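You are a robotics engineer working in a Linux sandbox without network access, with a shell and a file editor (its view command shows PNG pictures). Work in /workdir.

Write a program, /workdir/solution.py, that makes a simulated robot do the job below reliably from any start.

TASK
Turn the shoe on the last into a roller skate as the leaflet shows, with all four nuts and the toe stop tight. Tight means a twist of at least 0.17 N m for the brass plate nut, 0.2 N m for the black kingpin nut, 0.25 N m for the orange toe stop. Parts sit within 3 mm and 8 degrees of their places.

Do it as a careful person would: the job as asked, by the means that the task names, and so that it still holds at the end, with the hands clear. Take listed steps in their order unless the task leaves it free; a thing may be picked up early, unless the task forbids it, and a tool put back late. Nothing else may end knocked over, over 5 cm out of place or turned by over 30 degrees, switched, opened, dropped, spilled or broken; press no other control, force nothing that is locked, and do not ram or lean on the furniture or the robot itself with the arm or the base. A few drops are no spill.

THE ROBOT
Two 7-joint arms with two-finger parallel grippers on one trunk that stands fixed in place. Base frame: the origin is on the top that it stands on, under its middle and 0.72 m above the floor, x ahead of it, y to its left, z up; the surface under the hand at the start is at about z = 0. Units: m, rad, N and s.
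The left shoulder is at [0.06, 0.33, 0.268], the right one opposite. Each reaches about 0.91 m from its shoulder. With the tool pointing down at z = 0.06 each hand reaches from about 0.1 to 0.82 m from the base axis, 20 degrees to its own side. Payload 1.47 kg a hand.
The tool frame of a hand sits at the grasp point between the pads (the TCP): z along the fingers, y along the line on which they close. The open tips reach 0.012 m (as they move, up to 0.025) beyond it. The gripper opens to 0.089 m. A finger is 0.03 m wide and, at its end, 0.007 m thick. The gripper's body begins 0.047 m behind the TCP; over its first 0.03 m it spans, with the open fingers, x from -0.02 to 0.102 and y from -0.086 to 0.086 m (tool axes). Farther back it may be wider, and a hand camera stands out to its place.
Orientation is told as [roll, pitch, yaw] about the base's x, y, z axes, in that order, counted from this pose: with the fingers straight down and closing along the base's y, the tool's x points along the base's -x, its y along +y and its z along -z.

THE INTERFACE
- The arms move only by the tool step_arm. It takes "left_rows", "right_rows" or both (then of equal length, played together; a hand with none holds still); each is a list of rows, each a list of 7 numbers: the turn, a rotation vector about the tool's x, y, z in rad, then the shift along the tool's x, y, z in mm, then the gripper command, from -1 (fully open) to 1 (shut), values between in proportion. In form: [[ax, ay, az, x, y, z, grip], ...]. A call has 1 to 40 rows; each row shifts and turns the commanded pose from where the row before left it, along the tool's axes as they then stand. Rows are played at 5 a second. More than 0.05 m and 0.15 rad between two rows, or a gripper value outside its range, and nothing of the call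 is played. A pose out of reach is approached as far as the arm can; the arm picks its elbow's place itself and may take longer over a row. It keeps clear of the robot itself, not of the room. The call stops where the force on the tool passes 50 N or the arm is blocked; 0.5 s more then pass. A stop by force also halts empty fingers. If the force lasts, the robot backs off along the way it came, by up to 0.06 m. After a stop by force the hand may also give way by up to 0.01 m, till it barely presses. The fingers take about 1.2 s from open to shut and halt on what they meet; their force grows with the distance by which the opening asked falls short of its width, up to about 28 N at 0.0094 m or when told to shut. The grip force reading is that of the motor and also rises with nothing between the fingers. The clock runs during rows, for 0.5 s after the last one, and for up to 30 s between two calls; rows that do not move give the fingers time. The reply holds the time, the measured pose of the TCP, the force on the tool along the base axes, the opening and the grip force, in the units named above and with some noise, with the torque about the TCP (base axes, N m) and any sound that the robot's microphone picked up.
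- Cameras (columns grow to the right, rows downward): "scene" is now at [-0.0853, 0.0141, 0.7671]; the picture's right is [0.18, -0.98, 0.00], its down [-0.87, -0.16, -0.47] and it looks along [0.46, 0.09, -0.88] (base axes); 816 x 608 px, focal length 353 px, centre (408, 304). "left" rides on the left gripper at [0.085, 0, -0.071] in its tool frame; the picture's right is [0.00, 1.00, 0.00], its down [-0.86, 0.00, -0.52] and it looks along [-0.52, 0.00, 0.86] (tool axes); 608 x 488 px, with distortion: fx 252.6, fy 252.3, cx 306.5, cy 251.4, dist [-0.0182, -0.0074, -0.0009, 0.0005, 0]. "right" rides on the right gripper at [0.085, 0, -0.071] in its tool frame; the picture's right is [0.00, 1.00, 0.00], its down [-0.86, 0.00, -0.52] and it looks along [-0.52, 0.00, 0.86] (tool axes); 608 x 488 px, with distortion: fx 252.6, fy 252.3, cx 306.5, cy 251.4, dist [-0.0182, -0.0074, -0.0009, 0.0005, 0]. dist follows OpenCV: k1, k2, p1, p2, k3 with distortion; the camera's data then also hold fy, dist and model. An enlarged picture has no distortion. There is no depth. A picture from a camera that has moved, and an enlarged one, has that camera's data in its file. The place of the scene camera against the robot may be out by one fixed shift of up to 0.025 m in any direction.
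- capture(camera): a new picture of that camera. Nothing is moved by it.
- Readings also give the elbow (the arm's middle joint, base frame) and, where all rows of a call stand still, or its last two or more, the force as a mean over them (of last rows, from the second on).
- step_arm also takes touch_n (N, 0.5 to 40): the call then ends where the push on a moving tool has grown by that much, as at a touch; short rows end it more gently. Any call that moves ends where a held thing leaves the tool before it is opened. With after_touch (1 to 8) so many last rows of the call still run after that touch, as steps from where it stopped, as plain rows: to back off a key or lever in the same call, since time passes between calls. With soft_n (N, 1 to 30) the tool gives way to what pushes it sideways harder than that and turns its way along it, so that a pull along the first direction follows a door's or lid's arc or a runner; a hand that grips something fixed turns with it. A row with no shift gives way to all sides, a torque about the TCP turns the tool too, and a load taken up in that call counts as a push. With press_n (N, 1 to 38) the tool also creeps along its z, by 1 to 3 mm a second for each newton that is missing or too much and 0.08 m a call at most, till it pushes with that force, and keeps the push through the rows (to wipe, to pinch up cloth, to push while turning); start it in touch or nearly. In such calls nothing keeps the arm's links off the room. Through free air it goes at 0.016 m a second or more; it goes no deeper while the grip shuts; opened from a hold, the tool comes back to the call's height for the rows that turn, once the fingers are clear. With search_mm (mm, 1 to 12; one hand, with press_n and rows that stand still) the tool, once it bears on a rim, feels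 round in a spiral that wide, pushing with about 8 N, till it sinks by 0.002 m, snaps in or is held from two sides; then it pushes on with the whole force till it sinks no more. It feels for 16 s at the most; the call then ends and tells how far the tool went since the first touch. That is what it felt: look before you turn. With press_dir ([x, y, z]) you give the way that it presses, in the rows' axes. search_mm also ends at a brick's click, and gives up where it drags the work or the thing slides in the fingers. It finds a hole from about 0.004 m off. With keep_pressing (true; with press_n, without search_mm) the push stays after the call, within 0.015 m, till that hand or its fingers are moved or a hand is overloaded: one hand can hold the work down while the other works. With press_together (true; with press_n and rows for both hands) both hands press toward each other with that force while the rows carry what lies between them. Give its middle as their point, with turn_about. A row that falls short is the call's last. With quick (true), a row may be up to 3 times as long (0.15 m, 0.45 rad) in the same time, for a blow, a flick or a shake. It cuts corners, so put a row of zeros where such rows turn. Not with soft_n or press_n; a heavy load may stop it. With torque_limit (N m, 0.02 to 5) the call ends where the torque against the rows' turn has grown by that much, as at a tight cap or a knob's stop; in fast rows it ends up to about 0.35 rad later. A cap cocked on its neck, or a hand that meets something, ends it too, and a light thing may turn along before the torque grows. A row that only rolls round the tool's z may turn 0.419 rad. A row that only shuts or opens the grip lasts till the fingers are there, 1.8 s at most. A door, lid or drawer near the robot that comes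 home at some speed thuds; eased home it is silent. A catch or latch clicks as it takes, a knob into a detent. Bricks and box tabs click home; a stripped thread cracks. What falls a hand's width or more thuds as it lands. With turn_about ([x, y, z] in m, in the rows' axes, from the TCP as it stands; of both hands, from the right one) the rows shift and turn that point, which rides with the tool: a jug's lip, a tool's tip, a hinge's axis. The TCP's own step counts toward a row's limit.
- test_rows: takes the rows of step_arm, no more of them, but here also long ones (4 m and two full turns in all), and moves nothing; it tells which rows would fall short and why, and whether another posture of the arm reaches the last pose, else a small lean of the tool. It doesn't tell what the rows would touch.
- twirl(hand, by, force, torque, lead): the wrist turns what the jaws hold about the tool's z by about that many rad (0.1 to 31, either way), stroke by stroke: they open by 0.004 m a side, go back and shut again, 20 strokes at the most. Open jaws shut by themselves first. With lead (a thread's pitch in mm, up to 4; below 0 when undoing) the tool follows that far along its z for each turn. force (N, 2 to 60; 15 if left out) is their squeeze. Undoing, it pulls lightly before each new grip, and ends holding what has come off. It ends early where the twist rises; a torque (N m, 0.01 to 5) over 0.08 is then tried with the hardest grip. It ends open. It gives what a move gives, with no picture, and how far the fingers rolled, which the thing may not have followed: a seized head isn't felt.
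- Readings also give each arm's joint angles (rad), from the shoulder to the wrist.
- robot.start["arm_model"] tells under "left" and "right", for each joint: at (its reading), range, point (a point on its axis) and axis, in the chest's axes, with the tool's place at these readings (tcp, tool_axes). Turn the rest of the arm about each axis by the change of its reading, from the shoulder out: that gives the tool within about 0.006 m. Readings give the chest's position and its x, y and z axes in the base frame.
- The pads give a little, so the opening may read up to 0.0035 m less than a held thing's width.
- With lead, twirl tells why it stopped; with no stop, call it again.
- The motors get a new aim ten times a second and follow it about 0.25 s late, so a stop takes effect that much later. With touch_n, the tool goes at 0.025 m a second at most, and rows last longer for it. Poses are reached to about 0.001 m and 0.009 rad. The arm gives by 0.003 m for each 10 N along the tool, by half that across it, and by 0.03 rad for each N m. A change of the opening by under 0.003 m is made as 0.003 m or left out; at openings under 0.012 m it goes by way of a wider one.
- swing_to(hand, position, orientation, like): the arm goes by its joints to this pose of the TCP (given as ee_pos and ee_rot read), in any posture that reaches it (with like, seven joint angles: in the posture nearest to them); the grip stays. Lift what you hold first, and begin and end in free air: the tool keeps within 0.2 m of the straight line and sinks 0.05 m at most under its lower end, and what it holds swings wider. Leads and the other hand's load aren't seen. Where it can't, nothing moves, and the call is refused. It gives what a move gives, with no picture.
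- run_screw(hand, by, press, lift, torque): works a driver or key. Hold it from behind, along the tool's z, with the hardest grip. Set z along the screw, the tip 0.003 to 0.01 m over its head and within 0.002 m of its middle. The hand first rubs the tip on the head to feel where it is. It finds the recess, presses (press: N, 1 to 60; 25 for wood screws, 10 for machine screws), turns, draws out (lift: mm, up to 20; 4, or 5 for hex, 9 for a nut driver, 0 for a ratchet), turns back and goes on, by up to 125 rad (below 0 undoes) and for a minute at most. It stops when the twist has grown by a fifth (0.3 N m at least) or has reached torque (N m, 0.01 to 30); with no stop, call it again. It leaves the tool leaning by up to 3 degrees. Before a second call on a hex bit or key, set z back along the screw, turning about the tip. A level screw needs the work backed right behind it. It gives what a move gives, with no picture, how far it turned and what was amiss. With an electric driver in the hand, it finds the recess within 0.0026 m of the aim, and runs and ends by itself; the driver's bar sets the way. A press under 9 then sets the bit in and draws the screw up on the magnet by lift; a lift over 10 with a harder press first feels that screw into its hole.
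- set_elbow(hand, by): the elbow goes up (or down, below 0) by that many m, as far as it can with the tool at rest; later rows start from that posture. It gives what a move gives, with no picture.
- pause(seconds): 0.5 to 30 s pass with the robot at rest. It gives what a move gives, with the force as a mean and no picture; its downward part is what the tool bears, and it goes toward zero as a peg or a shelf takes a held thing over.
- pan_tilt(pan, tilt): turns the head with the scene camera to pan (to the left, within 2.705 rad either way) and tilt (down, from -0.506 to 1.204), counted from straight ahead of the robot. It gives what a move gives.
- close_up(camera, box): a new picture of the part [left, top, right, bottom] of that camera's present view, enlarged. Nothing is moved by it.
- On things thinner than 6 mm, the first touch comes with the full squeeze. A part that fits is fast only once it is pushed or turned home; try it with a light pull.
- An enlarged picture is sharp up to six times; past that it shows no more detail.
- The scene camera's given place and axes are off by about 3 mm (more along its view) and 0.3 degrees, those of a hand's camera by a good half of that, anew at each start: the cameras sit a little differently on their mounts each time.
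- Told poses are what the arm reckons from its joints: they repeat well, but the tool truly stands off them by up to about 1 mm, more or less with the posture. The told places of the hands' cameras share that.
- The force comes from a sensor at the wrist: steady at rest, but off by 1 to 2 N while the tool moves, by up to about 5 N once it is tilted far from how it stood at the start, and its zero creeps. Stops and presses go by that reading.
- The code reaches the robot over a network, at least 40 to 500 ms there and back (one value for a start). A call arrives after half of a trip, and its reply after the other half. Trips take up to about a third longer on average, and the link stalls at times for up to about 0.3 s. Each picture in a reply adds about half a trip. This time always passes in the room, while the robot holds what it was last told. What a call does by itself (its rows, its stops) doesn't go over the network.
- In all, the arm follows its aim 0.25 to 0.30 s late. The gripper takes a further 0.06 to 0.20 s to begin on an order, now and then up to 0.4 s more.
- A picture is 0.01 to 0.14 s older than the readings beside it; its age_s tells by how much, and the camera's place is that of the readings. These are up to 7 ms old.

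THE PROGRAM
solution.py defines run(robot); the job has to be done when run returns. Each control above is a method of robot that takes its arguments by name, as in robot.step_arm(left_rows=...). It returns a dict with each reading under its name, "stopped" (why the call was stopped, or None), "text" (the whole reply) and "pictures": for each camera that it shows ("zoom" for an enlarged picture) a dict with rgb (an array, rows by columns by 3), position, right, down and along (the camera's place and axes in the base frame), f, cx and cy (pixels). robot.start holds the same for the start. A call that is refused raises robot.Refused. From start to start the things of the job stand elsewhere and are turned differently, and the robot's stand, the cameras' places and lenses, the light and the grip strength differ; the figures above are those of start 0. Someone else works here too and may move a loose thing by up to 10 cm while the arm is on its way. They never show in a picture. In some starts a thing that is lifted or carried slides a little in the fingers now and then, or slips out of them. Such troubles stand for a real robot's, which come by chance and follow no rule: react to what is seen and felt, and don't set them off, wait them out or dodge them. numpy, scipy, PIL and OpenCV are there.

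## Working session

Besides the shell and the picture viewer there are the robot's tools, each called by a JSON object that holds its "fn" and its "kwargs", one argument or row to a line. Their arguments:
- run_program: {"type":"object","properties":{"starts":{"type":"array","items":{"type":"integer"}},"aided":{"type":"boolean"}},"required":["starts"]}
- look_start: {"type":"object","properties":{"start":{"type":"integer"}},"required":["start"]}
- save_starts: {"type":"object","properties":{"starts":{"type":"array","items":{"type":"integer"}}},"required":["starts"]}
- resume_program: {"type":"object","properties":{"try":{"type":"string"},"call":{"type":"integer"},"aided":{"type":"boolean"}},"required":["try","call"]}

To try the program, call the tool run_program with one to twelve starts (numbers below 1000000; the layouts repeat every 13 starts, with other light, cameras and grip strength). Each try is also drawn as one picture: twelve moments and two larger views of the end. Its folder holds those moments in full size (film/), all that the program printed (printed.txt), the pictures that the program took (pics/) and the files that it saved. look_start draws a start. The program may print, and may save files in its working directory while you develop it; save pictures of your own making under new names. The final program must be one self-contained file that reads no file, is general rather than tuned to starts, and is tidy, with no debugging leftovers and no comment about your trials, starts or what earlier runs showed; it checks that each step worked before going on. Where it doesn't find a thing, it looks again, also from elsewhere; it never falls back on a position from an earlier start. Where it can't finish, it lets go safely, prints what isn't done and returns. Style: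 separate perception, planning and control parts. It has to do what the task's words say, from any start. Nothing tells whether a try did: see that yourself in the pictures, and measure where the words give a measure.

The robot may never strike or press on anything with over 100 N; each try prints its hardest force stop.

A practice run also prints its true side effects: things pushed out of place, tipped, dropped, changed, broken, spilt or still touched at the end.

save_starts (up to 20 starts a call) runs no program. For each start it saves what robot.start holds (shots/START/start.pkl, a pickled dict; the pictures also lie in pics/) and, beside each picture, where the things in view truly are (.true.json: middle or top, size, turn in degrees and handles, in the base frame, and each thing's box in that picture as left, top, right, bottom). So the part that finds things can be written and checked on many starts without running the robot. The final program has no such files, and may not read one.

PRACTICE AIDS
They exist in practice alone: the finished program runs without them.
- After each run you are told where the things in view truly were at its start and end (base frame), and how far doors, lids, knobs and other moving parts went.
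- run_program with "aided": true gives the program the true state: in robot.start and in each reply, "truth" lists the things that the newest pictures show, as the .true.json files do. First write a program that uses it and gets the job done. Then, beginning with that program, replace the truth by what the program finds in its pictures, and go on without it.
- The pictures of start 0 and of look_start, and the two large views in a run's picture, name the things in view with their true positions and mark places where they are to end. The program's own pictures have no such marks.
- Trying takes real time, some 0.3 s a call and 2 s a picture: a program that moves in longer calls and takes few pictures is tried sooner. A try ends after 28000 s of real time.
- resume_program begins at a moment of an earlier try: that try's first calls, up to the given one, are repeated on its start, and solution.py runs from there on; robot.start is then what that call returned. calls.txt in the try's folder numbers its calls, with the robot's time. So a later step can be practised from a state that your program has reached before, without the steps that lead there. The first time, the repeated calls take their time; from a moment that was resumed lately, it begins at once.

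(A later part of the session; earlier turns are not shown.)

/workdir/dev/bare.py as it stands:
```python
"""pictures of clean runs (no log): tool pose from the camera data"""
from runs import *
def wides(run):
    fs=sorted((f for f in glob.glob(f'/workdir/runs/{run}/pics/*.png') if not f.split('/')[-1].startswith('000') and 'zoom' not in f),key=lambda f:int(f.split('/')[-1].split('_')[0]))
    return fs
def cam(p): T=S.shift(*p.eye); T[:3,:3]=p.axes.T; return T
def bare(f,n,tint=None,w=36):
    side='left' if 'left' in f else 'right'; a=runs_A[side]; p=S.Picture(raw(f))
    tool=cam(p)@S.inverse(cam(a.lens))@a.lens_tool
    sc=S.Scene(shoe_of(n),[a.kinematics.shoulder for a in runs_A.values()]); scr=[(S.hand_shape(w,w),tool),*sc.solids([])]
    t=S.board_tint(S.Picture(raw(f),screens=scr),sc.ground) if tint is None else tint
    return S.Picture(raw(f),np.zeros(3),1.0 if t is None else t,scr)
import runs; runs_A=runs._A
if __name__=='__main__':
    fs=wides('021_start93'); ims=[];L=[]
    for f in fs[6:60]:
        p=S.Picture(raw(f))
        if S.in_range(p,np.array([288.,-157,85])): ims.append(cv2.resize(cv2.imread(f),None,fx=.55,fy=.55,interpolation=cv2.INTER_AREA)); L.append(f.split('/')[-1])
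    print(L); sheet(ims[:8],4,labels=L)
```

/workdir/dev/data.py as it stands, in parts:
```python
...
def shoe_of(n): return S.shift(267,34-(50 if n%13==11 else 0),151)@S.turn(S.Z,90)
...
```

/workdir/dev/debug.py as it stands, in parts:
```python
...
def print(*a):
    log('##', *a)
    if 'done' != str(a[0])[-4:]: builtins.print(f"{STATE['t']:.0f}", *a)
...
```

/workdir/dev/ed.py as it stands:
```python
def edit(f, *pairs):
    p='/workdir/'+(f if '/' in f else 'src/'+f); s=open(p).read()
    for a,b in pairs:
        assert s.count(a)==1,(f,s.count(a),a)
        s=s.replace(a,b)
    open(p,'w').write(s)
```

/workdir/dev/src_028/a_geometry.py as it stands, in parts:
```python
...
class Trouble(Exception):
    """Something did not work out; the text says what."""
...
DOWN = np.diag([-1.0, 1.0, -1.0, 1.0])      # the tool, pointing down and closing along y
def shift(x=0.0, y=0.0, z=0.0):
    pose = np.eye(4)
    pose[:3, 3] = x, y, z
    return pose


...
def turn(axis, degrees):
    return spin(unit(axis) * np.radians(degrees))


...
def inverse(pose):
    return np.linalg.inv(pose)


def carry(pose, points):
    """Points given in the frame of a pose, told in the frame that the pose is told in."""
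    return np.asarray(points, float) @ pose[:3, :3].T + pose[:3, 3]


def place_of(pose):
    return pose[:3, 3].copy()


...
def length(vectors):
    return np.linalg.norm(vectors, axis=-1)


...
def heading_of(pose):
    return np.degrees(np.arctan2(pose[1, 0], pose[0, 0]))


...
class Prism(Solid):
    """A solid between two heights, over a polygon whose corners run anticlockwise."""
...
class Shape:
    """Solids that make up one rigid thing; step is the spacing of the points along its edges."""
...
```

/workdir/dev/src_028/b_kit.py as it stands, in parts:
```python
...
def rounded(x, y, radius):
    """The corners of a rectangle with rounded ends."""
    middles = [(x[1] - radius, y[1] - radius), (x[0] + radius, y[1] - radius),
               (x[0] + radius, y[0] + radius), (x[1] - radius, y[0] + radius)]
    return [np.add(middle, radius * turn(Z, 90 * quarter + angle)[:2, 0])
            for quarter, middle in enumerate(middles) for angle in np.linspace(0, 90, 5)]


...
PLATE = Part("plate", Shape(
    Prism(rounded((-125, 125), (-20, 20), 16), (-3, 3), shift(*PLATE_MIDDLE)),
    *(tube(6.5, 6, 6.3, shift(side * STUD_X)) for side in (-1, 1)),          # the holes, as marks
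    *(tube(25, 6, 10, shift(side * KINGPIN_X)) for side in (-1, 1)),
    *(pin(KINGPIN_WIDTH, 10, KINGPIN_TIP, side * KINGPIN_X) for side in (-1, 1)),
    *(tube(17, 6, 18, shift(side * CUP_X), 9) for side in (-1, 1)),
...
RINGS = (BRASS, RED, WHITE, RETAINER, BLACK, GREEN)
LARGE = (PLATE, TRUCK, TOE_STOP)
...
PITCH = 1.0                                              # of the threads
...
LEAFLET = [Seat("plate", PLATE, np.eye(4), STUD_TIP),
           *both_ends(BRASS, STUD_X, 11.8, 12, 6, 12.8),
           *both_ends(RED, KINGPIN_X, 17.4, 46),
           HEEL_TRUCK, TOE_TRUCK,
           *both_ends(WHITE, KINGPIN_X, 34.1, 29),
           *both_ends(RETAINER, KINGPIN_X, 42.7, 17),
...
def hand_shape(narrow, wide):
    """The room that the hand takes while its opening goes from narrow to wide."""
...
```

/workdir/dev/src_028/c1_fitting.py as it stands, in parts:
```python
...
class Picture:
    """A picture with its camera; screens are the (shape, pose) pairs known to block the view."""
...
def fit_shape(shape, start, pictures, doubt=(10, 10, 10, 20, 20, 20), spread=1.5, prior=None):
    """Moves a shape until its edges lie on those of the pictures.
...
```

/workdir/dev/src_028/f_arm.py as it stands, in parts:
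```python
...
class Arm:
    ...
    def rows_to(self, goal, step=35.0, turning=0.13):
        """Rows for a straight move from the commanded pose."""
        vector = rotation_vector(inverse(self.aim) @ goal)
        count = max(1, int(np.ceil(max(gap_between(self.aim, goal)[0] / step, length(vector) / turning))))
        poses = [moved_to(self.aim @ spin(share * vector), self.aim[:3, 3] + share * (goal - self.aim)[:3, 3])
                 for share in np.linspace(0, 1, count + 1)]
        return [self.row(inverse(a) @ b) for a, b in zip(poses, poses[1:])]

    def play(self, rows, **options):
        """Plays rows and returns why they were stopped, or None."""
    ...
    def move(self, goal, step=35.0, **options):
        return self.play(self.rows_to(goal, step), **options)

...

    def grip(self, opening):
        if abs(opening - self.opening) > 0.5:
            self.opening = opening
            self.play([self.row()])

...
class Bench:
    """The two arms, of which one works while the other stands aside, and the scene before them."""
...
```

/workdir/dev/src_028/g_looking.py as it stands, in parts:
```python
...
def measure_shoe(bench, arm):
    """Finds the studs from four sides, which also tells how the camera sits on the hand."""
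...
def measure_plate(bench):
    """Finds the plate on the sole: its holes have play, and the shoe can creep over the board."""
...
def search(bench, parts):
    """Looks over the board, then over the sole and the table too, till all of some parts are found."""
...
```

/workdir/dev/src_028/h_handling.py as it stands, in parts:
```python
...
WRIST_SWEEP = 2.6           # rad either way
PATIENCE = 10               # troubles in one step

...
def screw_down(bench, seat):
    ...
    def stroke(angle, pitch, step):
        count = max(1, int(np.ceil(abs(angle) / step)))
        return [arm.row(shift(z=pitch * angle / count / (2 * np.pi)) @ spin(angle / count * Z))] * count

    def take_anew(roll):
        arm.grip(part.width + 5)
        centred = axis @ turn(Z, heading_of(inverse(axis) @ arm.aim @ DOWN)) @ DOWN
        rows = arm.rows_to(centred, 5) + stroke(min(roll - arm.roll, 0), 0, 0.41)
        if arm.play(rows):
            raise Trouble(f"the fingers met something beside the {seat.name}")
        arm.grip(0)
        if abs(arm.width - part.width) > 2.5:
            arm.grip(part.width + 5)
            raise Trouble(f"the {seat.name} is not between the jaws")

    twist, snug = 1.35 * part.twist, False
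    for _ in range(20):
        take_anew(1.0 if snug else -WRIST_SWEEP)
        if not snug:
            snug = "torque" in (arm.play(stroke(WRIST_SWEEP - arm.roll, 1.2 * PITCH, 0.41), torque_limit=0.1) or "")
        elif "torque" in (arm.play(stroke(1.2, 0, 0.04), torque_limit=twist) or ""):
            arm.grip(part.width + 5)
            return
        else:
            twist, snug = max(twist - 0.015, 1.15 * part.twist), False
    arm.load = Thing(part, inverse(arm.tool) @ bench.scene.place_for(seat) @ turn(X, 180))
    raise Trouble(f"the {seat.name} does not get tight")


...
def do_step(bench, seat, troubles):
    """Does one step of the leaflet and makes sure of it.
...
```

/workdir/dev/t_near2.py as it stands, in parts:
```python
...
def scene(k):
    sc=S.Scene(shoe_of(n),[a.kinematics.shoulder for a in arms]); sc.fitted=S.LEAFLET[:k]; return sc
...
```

```bash
cd /workdir/dev; cat > t_end2.py <<'E'
from bare import *
np.set_printoptions(precision=1,suppress=True,linewidth=190)
for run in sys.argv[1:]:
    n=int(run.split('start')[1]); shoe=shoe_of(n%13); out=[]
    pics=[]
    for f in wides(run):
        side='left' if 'left' in f else 'right'; a=runs_A[side]; p=S.Picture(raw(f)) if abs(json.load(open(f[:-4]+'.json'))['position'][2]-0.332)<0.004 else None
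        if p is None: continue
        tool=cam(p)@S.inverse(cam(a.lens))@a.lens_tool
        if S.length(tool[:3,3]-S.carry(shoe,(22,0,110)))<8: pics.append((f,tool))
    for i in range(0,len(pics)-1,2):
        pair=pics[i:i+2]
        P=[S.Picture(raw(f),np.zeros(3),1.0,[(S.hand_shape(34,34),tool)]) for f,tool in pair]
        b=S.fit_shape(S.PLATE.shape,shoe,P,(5,5,2,.3,.3,3),2.5)
        foot=S.Shape(S.Prism(S.rounded((-101,101),(-63,63),22),(S.FLOOR,S.FLOOR+12)),step=4)
        Q=[S.Picture(raw(f),np.zeros(3),1.0,[(S.hand_shape(34,34),tool),(S.PLATE.shape,b.pose)]) for f,tool in pair]
        a=S.fit_shape(S.SOLE,shoe,Q,(5,5,2,.3,.3,3),3)
        out.append(f"{pair[0][0].split('/')[-1][:5]} {b.pose[:2,3]} {S.heading_of(b.pose):.1f}/{S.heading_of(a.pose):.1f}")
    print(n,' | '.join(out),flush=True)
E
export OMP_NUM_THREADS=1; python3 t_end2.py 028_start11{8,9} 028_start120 028_start117 > /tmp/e1.txt 2>&1 & python3 t_end2.py 028_start12{1,7} 026_start111 026_start103 > /tmp/e2.txt 2>&1; wait; cat /tmp/e1.txt /tmp/e2.txt; cd ..; for f in runs/0{17,18,19,20}*/log.txt; do echo -n "$(echo $f | cut -d/ -f2): "; grep "measure_plate" $f | awk '{printf "%s ", $(NF-2)}' | cut -c1-90; echo; done | head -48; sed -n 40,75p src/b_kit.py
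```

```text
118 111_r [267.4  32.6] 90.1/89.7 | 192_l [267.6  33.1] 92.2/90.0 | 261_l [267.   32.8] 92.3/90.0 | 547_l [266.8  33.6] 92.2/90.2 | 617_l [267.   33.4] 92.1/90.5
119 115_r [267.   34.5] 89.9/89.6 | 189_l [266.4  33.9] 90.5/90.9 | 280_l [266.   33.6] 90.4/91.1 | 545_l [265.8  35. ] 90.6/91.1 | 614_l [265.7  35. ] 90.8/91.0
120 110_r [266.3  35.1] 90.1/89.0 | 183_l [266.9  35.2] 90.5/89.5 | 259_l [266.3  35.4] 90.5/89.6 | 551_l [266.6  35.6] 90.6/89.5 | 617_l [266.8  36. ] 90.7/89.6
117 184_r [268.6  35.5] 89.6/89.1 | 260_l [269.5  34.7] 90.1/90.0 | 341_l [269.3  34.2] 89.9/89.9 | 384_l [269.9  34.8] 90.0/89.9 | 399_l [269.7  34.6] 90.0/90.0 | 657_l [270.3  33.7] 90.2/90.5 | 729_l [270.8  33.9] 90.2/89.9
121 110_r [267.7  34. ] 89.8/89.3 | 185_l [267.5  34.5] 90.7/89.2 | 256_l [267.6  34.2] 90.7/89.3 | 375_l [267.6  34.7] 90.7/90.4 | 546_l [267.6  34.4] 90.7/89.8 | 612_l [267.6  33.9] 90.7/89.9
127 179_l [267.4  32.5] 89.8/90.7 | 251_l [267.3  31.7] 92.0/90.3 | 331_l [266.8  31.2] 92.2/90.8 | 625_l [266.9  32.2] 92.1/89.2 | 697_l [267.1  31.6] 92.0/89.6
111 109_r [268.7  34. ] 89.9/89.2 | 186_l [269.   31.1] 92.3/89.7 | 268_l [268.8  30.9] 92.3/89.8 | 553_l [269.5  32.6] 92.2/89.6 | 630_l [269.6  33.3] 91.8/89.2
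103 142_r [267.1  33.9] 89.7/89.5 | 214_l [265.7  33.5] 89.6/89.8 | 282_l [265.7  33.7] 90.0/89.6 | 330_l [265.6  33.5] 89.5/89.7 | 402_r [267.3  33. ] 90.2/89.5 | 441_r [267.2  33.2] 90.2/89.2 | 611_l [265.9  33.7] 89.8/90.6 | 681_l [265.4  34.9] 90.1/90.6
017_start39: -0.03 -0.33 -0.36 -0.36 -0.45 -0.43 -0.43 -0.40 -0.42 

017_start40: -0.12 -0.23 -0.14 -0.33 -0.17 0.33 0.34 0.69 

017_start41: -0.19 -0.29 -0.36 -0.35 -0.18 -0.49 -0.53 

017_start42: -0.09 0.24 0.34 0.18 0.24 0.29 1.29 1.57 

017_start43: -0.08 -0.12 -0.17 -0.07 -0.08 -0.07 -0.12 -0.14 

017_start44: -0.08 0.45 0.32 0.38 0.36 0.40 0.22 0.26 2.34 

017_start45: 0.01 0.01 -0.36 -0.35 -0.41 -0.31 -0.52 

017_start46: -0.20 1.25 1.26 1.25 1.31 1.30 1.40 1.31 1.19 1.38 

017_start47: 0.04 0.20 0.25 0.17 0.26 0.04 0.08 0.07 0.08 0.12 0.07 0.11 

017_start48: 0.27 0.63 0.63 0.71 0.58 0.70 

017_start50: -0.22 -0.20 -0.54 -0.53 -0.53 -0.60 -0.56 -0.51 -0.52 

017_start51: 0.10 0.13 0.20 -1.01 -1.03 -1.21 -1.10 -1.13 -0.99 

018_start52: -0.28 -1.78 -1.66 -1.78 -1.92 -1.77 

018_start53: 0.12 2.64 2.65 2.73 2.71 2.67 

018_start54: -0.16 -0.90 -0.93 -0.93 0.26 0.25 0.81 0.80 0.81 0.73 2.44 

018_start55: -0.05 0.87 0.70 0.71 0.73 0.57 

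018_start56: -0.12 1.09 1.06 1.10 1.30 1.31 1.38 1.32 1.35 1.34 1.31 1.38 1.36 1.36 1.34 1.35 

018_start57: 0.03 -1.21 -1.16 -1.19 -1.21 -1.18 -1.20 -1.23 

018_start58: 0.14 2.11 2.04 2.10 2.09 2.26 2.18 2.05 2.10 1.97 

018_start59: 0.00 -0.32 -0.26 -0.23 -0.25 -0.26 -0.22 -0.27 

018_start60: 
018_start61: -0.04 0.07 0.03 0.09 0.08 0.08 0.09 0.11 0.08 0.09 0.09 0.04 0.13 

018_start63: -0.03 -0.09 0.99 1.00 1.08 1.08 0.90 0.92 

018_start64: -0.29 -0.23 -0.26 -0.31 -0.27 -0.24 -0.24 -0.21 -0.17 -0.21 -0.25 -0.32 -0.29 

019_start65: 0.10 0.06 0.10 0.05 0.08 
    shape = Shape(tube(diameter, -height / 2, height / 2, hole=hole), step=1.5)
    return Part(name, shape, diameter, colour, bite, **more)


def colour(hue=(-40, 320), saturation=(0, 1), value=(45, 999)):
    return hue, saturation, value


def rounded(x, y, radius):
    """The corners of a rectangle with rounded ends."""
    middles = [(x[1] - radius, y[1] - radius), (x[0] + radius, y[1] - radius),
               (x[0] + radius, y[0] + radius), (x[1] - radius, y[0] + radius)]
    return [np.add(middle, radius * turn(Z, 90 * quarter + angle)[:2, 0])
            for quarter, middle in enumerate(middles) for angle in np.linspace(0, 90, 5)]


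# The shoe's frame lies on the sole, midway between its studs, with x towards the toe.  It is the
# frame of the seated plate, too.
STUD_X, KINGPIN_X, CUP_X, TOE_X = 21.0, 58.0, 86.0, 129.0
PLATE_MIDDLE, PLATE_LENGTH, PLATE_THICKNESS = np.array([22.5, 0.0, 3.0]), 250.0, 6.0
STUD_TIP, KINGPIN_TIP, TOE_TIP, KINGPIN_WIDTH = 18.0, 57.0, 27.0, 8.0
TABLE_TOP, BOARD_TOP, SOLE_TOP = 0.0, 11.0, 151.0       # in the robot's frame
BOARD_X, BOARD_Y = (-402.0, 434.0), (-199.0, 99.0)

PLATE = Part("plate", Shape(
    Prism(rounded((-125, 125), (-20, 20), 16), (-3, 3), shift(*PLATE_MIDDLE)),
    *(tube(6.5, 6, 6.3, shift(side * STUD_X)) for side in (-1, 1)),          # the holes, as marks
    *(tube(25, 6, 10, shift(side * KINGPIN_X)) for side in (-1, 1)),
    *(pin(KINGPIN_WIDTH, 10, KINGPIN_TIP, side * KINGPIN_X) for side in (-1, 1)),
    *(tube(17, 6, 18, shift(side * CUP_X), 9) for side in (-1, 1)),
    pin(8, 6, TOE_TIP, TOE_X)), width=40, colour=colour((195, 230), (0.38, 1)), bite=2, count=1)

# A truck's frame lies in the middle of its axle (y), with x towards the eye for the kingpin.
# On the ground it rolls until the eye droops onto it, but may stay at any other angle.
EYE_X, PIVOT_X, WHEEL_Y, WHEEL_WIDTH, TRUCK_DROOP = 24.5, -3.5, 47.0, 29.0, 23.0
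WHEEL = [(23, -15), (25.9, -12.1), (26.9, -9), (26.9, 9), (25.9, 12.1), (23, 15)]
```

```bash
cd /workdir; for r in 018_start53 018_start58 018_start52 018_start59; do echo "== $r"; awk '/## plate: done/{f=1} f&&/lower brass/{g=1} g{print} /## brass nut at the heel: done/{exit}' runs/$r/log.txt | grep "step_" | sed -E 's/^\[[0-9]+ [0-9]+\] +\. step_ //; s/\[ *-?[0-9.]+ +-?[0-9.]+ +(-?[0-9.]+)\] F/\1 F/; s/STOP ([0-9]+).*/STOP\1/' | awk '$2>1' | cut -c1-105 | tail -22 | head -21; done
```

```text
== 018_start53
l 11  [268.9  11.8 186.2] -87. F [-0.3  0.3  0.2] Tz 0.01 w 26.5 j7 2.48 
l 13 tor0.1 [268.   12.5 185. ] -18. F [-2.7  2.4  1.6] Tz 0.02 w 20.8 j7 -2.45 
l 14  [268.9  11.8 186. ] -89. F [-0.4  0.1  0. ] Tz 0.01 w 26.0 j7 2.46 
l 13 tor0.1 [268.   12.3 184.8] -18. F [-2.5  2.3  1.8] Tz 0.0 w 20.8 j7 -2.46 
l 14  [268.9  11.5 185.8] -88. F [-0.2  0.1  0.2] Tz 0.02 w 26.0 j7 2.47 
l 13 tor0.1 [267.2  12.5 184.6] -18. F [-4.9  2.7  2.7] Tz -0.01 w 20.0 j7 -2.44 
l 14  [269.   11.4 185.1] -89. F [-0.2 -0.2 -0.2] Tz 0.02 w 25.3 j7 2.44 
l 13 tor0.1 [267.7  12.3 184. ] -18. F [-3.   2.9  1.9] Tz 0.02 w 20.5 j7 -2.45 
l 14  [269.3  11.7 185.1] -89. F [ 0.1  0.1 -0.1] Tz 0.02 w 25.3 j7 2.45 
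l 13 tor0.1 [268.3  11.9 184.3] -19. F [-1.   3.1  2.9] Tz 0.02 w 20.0 j7 -2.47 
l 14  [268.8  11.3 184.3] -88. F [ 0.  -0.2 -0.2] Tz 0.0 w 25.3 j7 2.44 
l 13 tor0.1 [268.4  11.9 183.5] -17. F [-0.1  3.1  1.2] Tz 0.01 w 20.0 j7 -2.45 
l 14  [268.3  11.4 184.9] -88. F [-0.2 -0.4  0.1] Tz 0.01 w 25.3 j7 2.44 
l 13 tor0.1 [268.7  12.2 183.7] -17. F [-0.6  1.7  0.8] Tz 0.0 w 20.8 j7 -2.44 
l 14  [269.2  11.4 184.3] -87. F [-0.1 -0.4 -0.2] Tz 0.0 w 26.0 j7 2.46 
l 13 tor0.1 [267.5  11.7 183.7] 100. F [ 1.4 -5.  -0.1] Tz 0.01 w 20.8 j7 -0.46 STOP10
l 2  [267.6  14.2 188.9] 100. F [ 0.2 -0.7 -0.1] Tz 0.0 w 25.5 j7 -0.45 
l 30 tor0.23 [268.   14.  188.8] 68. F [ 0.6 -0.7  0. ] Tz -0.1 w 20.0 j7 -1.0 STOP15
l 4  [268.   14.1 258.8] 68. F [-0.2 -0.4  0.1] Tz 0.0 w 25.3 j7 -1.01 
== 018_start58
l 9  [266.2  12.  188.4] -87. F [ 1.  -0.3  0.4] Tz 0.01 w 26.8 j7 2.52 
l 13 tor0.1 [267.5  12.3 188. ] -20. F [2.7 1.3 2.7] Tz 0.01 w 20.0 j7 -2.46 
l 14  [266.4  11.5 188.5] -90. F [ 0.4 -0.3  0.5] Tz 0.01 w 25.2 j7 2.46 
l 13 tor0.1 [267.9  11.9 187.7] -20. F [4.3 1.4 1.9] Tz 0.03 w 20.0 j7 -2.46 
l 14  [266.2  11.6 187.8] -90. F [ 0.7 -0.4  0.4] Tz 0.0 w 25.2 j7 2.45 
l 13 tor0.1 [267.6  11.9 186.7] -20. F [3.6 0.3 0.2] Tz 0.02 w 20.0 j7 -2.46 
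l 14  [266.4  11.7 187.5] -90. F [ 0.5 -0.5  0.6] Tz 0.01 w 25.2 j7 2.46 
l 13 tor0.1 [267.6  11.8 186.8] -20. F [3.5 0.7 0.8] Tz 0.03 w 20.0 j7 -2.45 
l 14  [266.6  11.8 187.8] -90. F [ 0.7 -0.4  0.3] Tz 0.01 w 25.2 j7 2.44 
l 13 tor0.1 [267.   12.1 187. ] -19. F [3.1 1.  2.9] Tz 0.03 w 20.0 j7 -2.44 
l 14  [265.8  11.7 187.5] -91. F [ 0.8 -0.5  0.2] Tz 0.02 w 25.2 j7 2.44 
l 13 tor0.1 [267.5  12.  186.7] -19. F [3.2 0.6 2.1] Tz 0.03 w 20.0 j7 -2.44 
l 14  [266.2  11.7 187.3] -89. F [ 0.7 -0.4  0.4] Tz 0.02 w 25.2 j7 2.47 
l 13 tor0.1 [267.2  11.9 186. ] -20. F [2.7 1.1 2.6] Tz 0.04 w 20.0 j7 -2.46 
l 14  [266.5  11.9 186.2] -90. F [ 0.5 -0.6 -0.1] Tz 0.01 w 25.2 j7 2.45 
l 13 tor0.1 [267.3  11.6 185.8] 127. F [ 3.1 -1.4  0.1] Tz -0.11 w 20.0 j7 0.04 STOP8
l 2  [266.4  13.4 188.3] 127. F [ 0.5 -0.1  0. ] Tz 0.01 w 25.2 j7 0.03 
l 30 tor0.23 [266.7  13.3 188.2] 119. F [ 1.1 -0.8  0.2] Tz -0.07 w 20.0 j7 -0.12 STOP5
l 4  [266.5  13.7 257.9] 119. F [ 0.6 -0.3 -0.2] Tz 0.02 w 25.2 j7 -0.12 
== 018_start52
l 14 tor0.1 [265.   13.7 184. ] -21. F [ 2.5 -4.5 -0.1] Tz 0.02 w 20.2 j7 -2.43 
l 14  [264.3  14.8 183.6] -92. F [-0.1 -0.1 -0.1] Tz 0.01 w 25.9 j7 2.44 
l 13 tor0.1 [265.2  13.5 182.9] -21. F [ 3.6 -5.6  0.2] Tz 0.02 w 20.9 j7 -2.44 
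l 14  [263.8  15.6 183.8] -92. F [ 0.3 -0.1  0.2] Tz 0.0 w 25.6 j7 2.44 
l 13 tor0.1 [264.1  14.1 182.8] -22. F [ 1.5 -4.3  0.3] Tz 0.01 w 20.2 j7 -2.46 
l 14  [264.   15.1 183.8] -91. F [-0.1 -0.4 -0.2] Tz 0.0 w 25.9 j7 2.45 
l 13 tor0.1 [265.   13.7 182.9] -21. F [ 1.3 -1.8  0.9] Tz 0.02 w 20.9 j7 -2.46 
l 14  [264.   15.7 182.9] -91. F [ 0.  -0.1  0.4] Tz 0.0 w 25.6 j7 2.45 
l 13 tor0.1 [266.1  13.4 182.7] -20. F [ 4.6 -3.6 -0.1] Tz 0.01 w 20.2 j7 -2.46 
l 14  [264.   15.  182.6] -91. F [-0.4 -0.2 -0.3] Tz -0.01 w 25.2 j7 2.44 
l 13 tor0.1 [267.3  13.1 183. ] 164. F [0.1 1.  0. ] Tz 0.0 w 20.9 j7 0.66 STOP7
l 3  [265.9  13.4 187.7] 164. F [-0.2 -0.3  0. ] Tz 0.0 w 25.9 j7 0.67 
l 30 tor0.23 [266.2  13.1 187.7] 95. F [-0.1  0.2  0.2] Tz 0.0 w 20.9 j7 -0.51 
l 9  [265.8  13.5 187.8] -87. F [-0.1 -0.3 -0.2] Tz 0.01 w 25.9 j7 2.5 
l 13 tor0.1 [266.   13.2 187.2] -19. F [-0.2  0.3  0.3] Tz -0.03 w 20.9 j7 -2.45 
l 14  [266.   13.4 187.8] -90. F [-0.3  0.2  0.2] Tz 0.0 w 25.9 j7 2.45 
l 13 tor0.1 [266.1  13.2 187.2] -19. F [-0.7  0.6  2.8] Tz 0.01 w 20.9 j7 -2.46 
l 14  [265.2  13.2 187.6] -89. F [ 0.2 -0.2  0. ] Tz 0.0 w 25.9 j7 2.46 
l 13 tor0.1 [265.8  13.  186.5] 45. F [-0.7 -0.6  0.1] Tz -0.02 w 20.5 j7 -1.36 STOP12
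l 2  [265.4  13.8 189. ] 66. F [ 0.3 -0.2 -0.2] Tz 0.02 w 25.6 j7 -1.01 
l 30 tor0.21 [265.9  13.5 189.1] 45. F [ 0.7 -0.8  0.4] Tz -0.06 w 20.9 j7 -1.36 STOP10
== 018_start59
l 11  [267.1  15.6 188.5] -88. F [ 0.4  0.1 -0.2] Tz 0.01 w 26.5 j7 2.48 
l 13 tor0.1 [265.1  13.8 188. ] -19. F [-5.5 -3.2  1.5] Tz 0.02 w 20.0 j7 -2.46 
l 14  [266.9  15.2 188.2] -88. F [0.3 0.2 0. ] Tz 0.01 w 25.1 j7 2.44 
l 13 tor0.1 [265.5  13.3 187.4] -18. F [-4.6 -1.8  1.8] Tz 0.03 w 20.0 j7 -2.44 
l 14  [267.6  15.4 187.7] -88. F [ 0.5 -0.1  0. ] Tz 0.01 w 25.1 j7 2.44 
l 13 tor0.1 [266.8  13.  186.7] -18. F [-0.2 -5.   0.1] Tz 0.04 w 20.0 j7 -2.44 
l 14  [267.6  14.9 187.9] -88. F [ 0.3  0.3 -0.7] Tz 0.01 w 25.1 j7 2.45 
l 13 tor0.1 [265.   13.8 187.1] -18. F [-4.9 -2.3  2.1] Tz 0.01 w 20.0 j7 -2.44 
l 14  [267.1  15.1 186.9] -88. F [0.5 0.  0. ] Tz 0.0 w 25.1 j7 2.45 
l 13 tor0.1 [265.2  13.7 186.5] -19. F [-3.7 -3.7  0.5] Tz 0.02 w 20.0 j7 -2.45 
l 14  [267.3  14.7 186.6] -88. F [ 0.7  0.2 -0.5] Tz 0.01 w 25.1 j7 2.46 
l 13 tor0.1 [265.5  13.7 185.8] -19. F [-3.2 -4.1  0.1] Tz 0.02 w 20.0 j7 -2.45 
l 14  [266.8  14.7 186.4] -88. F [ 0.3 -0.1  0. ] Tz 0.01 w 25.1 j7 2.45 
l 13 tor0.1 [265.7  13.6 185.6] -18. F [-2.9 -4.3 -0.1] Tz 0.02 w 20.0 j7 -2.44 
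l 14  [267.5  15.5 186.6] -88. F [-0.1  0.2 -0.1] Tz 0.01 w 25.1 j7 2.44 
l 13 tor0.1 [267.1  12.8 186. ] 130. F [-2.   3.1  1.1] Tz -0.1 w 20.0 j7 0.06 STOP8
l 2  [268.3  13.9 188.8] 131. F [0.6 0.1 0.2] Tz 0.0 w 25.1 j7 0.07 
l 30 tor0.23 [267.3  12.6 188.5] 118. F [-0.2  0.   0.2] Tz 0.03 w 20.5 j7 -0.15 STOP7
l 4  [267.7  12.6 258.8] 117. F [ 0.3 -0.3  0.8] Tz 0.01 w 25.1 j7 -0.17 
```

```bash
cd /workdir/dev; cat > e1.py <<'E'
from ed import edit
edit('f_arm.py',('''    def grip(self, opening):
''','''    def trim(self, within=0.7):
        """Takes out what the tool has drifted from its aim; returns why it was stopped, or None."""
        aim, error = self.aim, place_of(self.aim) - place_of(self.tool)
        if length(error) < within:
            return None
        stopped = self.move(shift(*(0.8 * error)) @ aim)
        self.aim = self.aim if stopped else aim
        return stopped

    def grip(self, opening):
'''))
edit('h_handling.py',('''    def take_anew(roll):
        arm.grip(part.width + 5)
        centred = axis @ turn(Z, heading_of(inverse(axis) @ arm.aim @ DOWN)) @ DOWN
        rows = arm.rows_to(centred, 5) + stroke(min(roll - arm.roll, 0), 0, 0.41)
        if arm.play(rows):
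            raise Trouble(f"the fingers met something beside the {seat.name}")
        arm.grip(0)
''','''    def stand_round(roll, lift):
        centred = axis @ shift(z=lift) @ turn(Z, heading_of(inverse(axis) @ arm.aim @ DOWN)) @ DOWN
        if arm.play(arm.rows_to(centred, 5) + stroke(min(roll - arm.roll, 0), 0, 0.41)) or arm.trim():
            raise Trouble(f"the fingers met something beside the {seat.name}")

    def take_anew(roll, lift):
        arm.grip(part.width + 5)
        stand_round(roll, lift)
        arm.grip(0)
'''),
('''    twist, snug = 1.35 * part.twist, False
    for _ in range(20):
        take_anew(1.0 if snug else -WRIST_SWEEP)
        if not snug:
            snug = "torque" in (arm.play(stroke(WRIST_SWEEP - arm.roll, 1.2 * PITCH, 0.41), torque_limit=0.1) or "")
        elif "torque" in (arm.play(stroke(1.2, 0, 0.04), torque_limit=twist) or ""):
            arm.grip(part.width + 5)
            return
        else:
            twist, snug = max(twist - 0.015, 1.15 * part.twist), False
''','''    twist, snug = 1.35 * part.twist, False
    stand_round(arm.roll, LIGHT_HOLD)
    for _ in range(20):
        if not snug:
            take_anew(-WRIST_SWEEP, LIGHT_HOLD)
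            snug = "torque" in (arm.play(stroke(WRIST_SWEEP - arm.roll, 1.2 * PITCH, 0.41), torque_limit=0.1) or "")
            continue
        take_anew(1.0, 0.0)
        if "torque" in (arm.play(stroke(1.2, 0, 0.04), torque_limit=twist) or ""):
            arm.grip(part.width + 5)
            return
        twist, snug = max(twist - 0.015, 1.15 * part.twist), False
'''),
('''PATIENCE = 10 ''','''LIGHT_HOLD = 1.2            # how much higher a loose nut is held, so that the hand sweeps clear of the kingpin
PATIENCE = 10 '''))
E
python3 e1.py; cat > x_first.py <<'E'


def _run(robot):
    bench = Bench(robot)
    for arm in bench.arms[::-1]:
        measure_shoe(bench, arm)
        arm.grip(36)
    search(bench, (*LARGE, *RINGS))
    troubles = Counter()
    for seat in LEAFLET[:2]:
        for _ in range(4):
            try:
                do_step(bench, seat, troubles[seat]); break
            except Trouble as t:
                print(seat.name, t); troubles[seat] += 1
        print(f"{seat.name}: done"); bench.scene.fitted.append(seat)
    measure_plate(bench)
    print("heading", round(heading_of(bench.scene.plate), 2), place_of(bench.scene.plate))
E
./build.sh dev/debug.py dev/x_first.py
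```

```text
2342 solution.py
```

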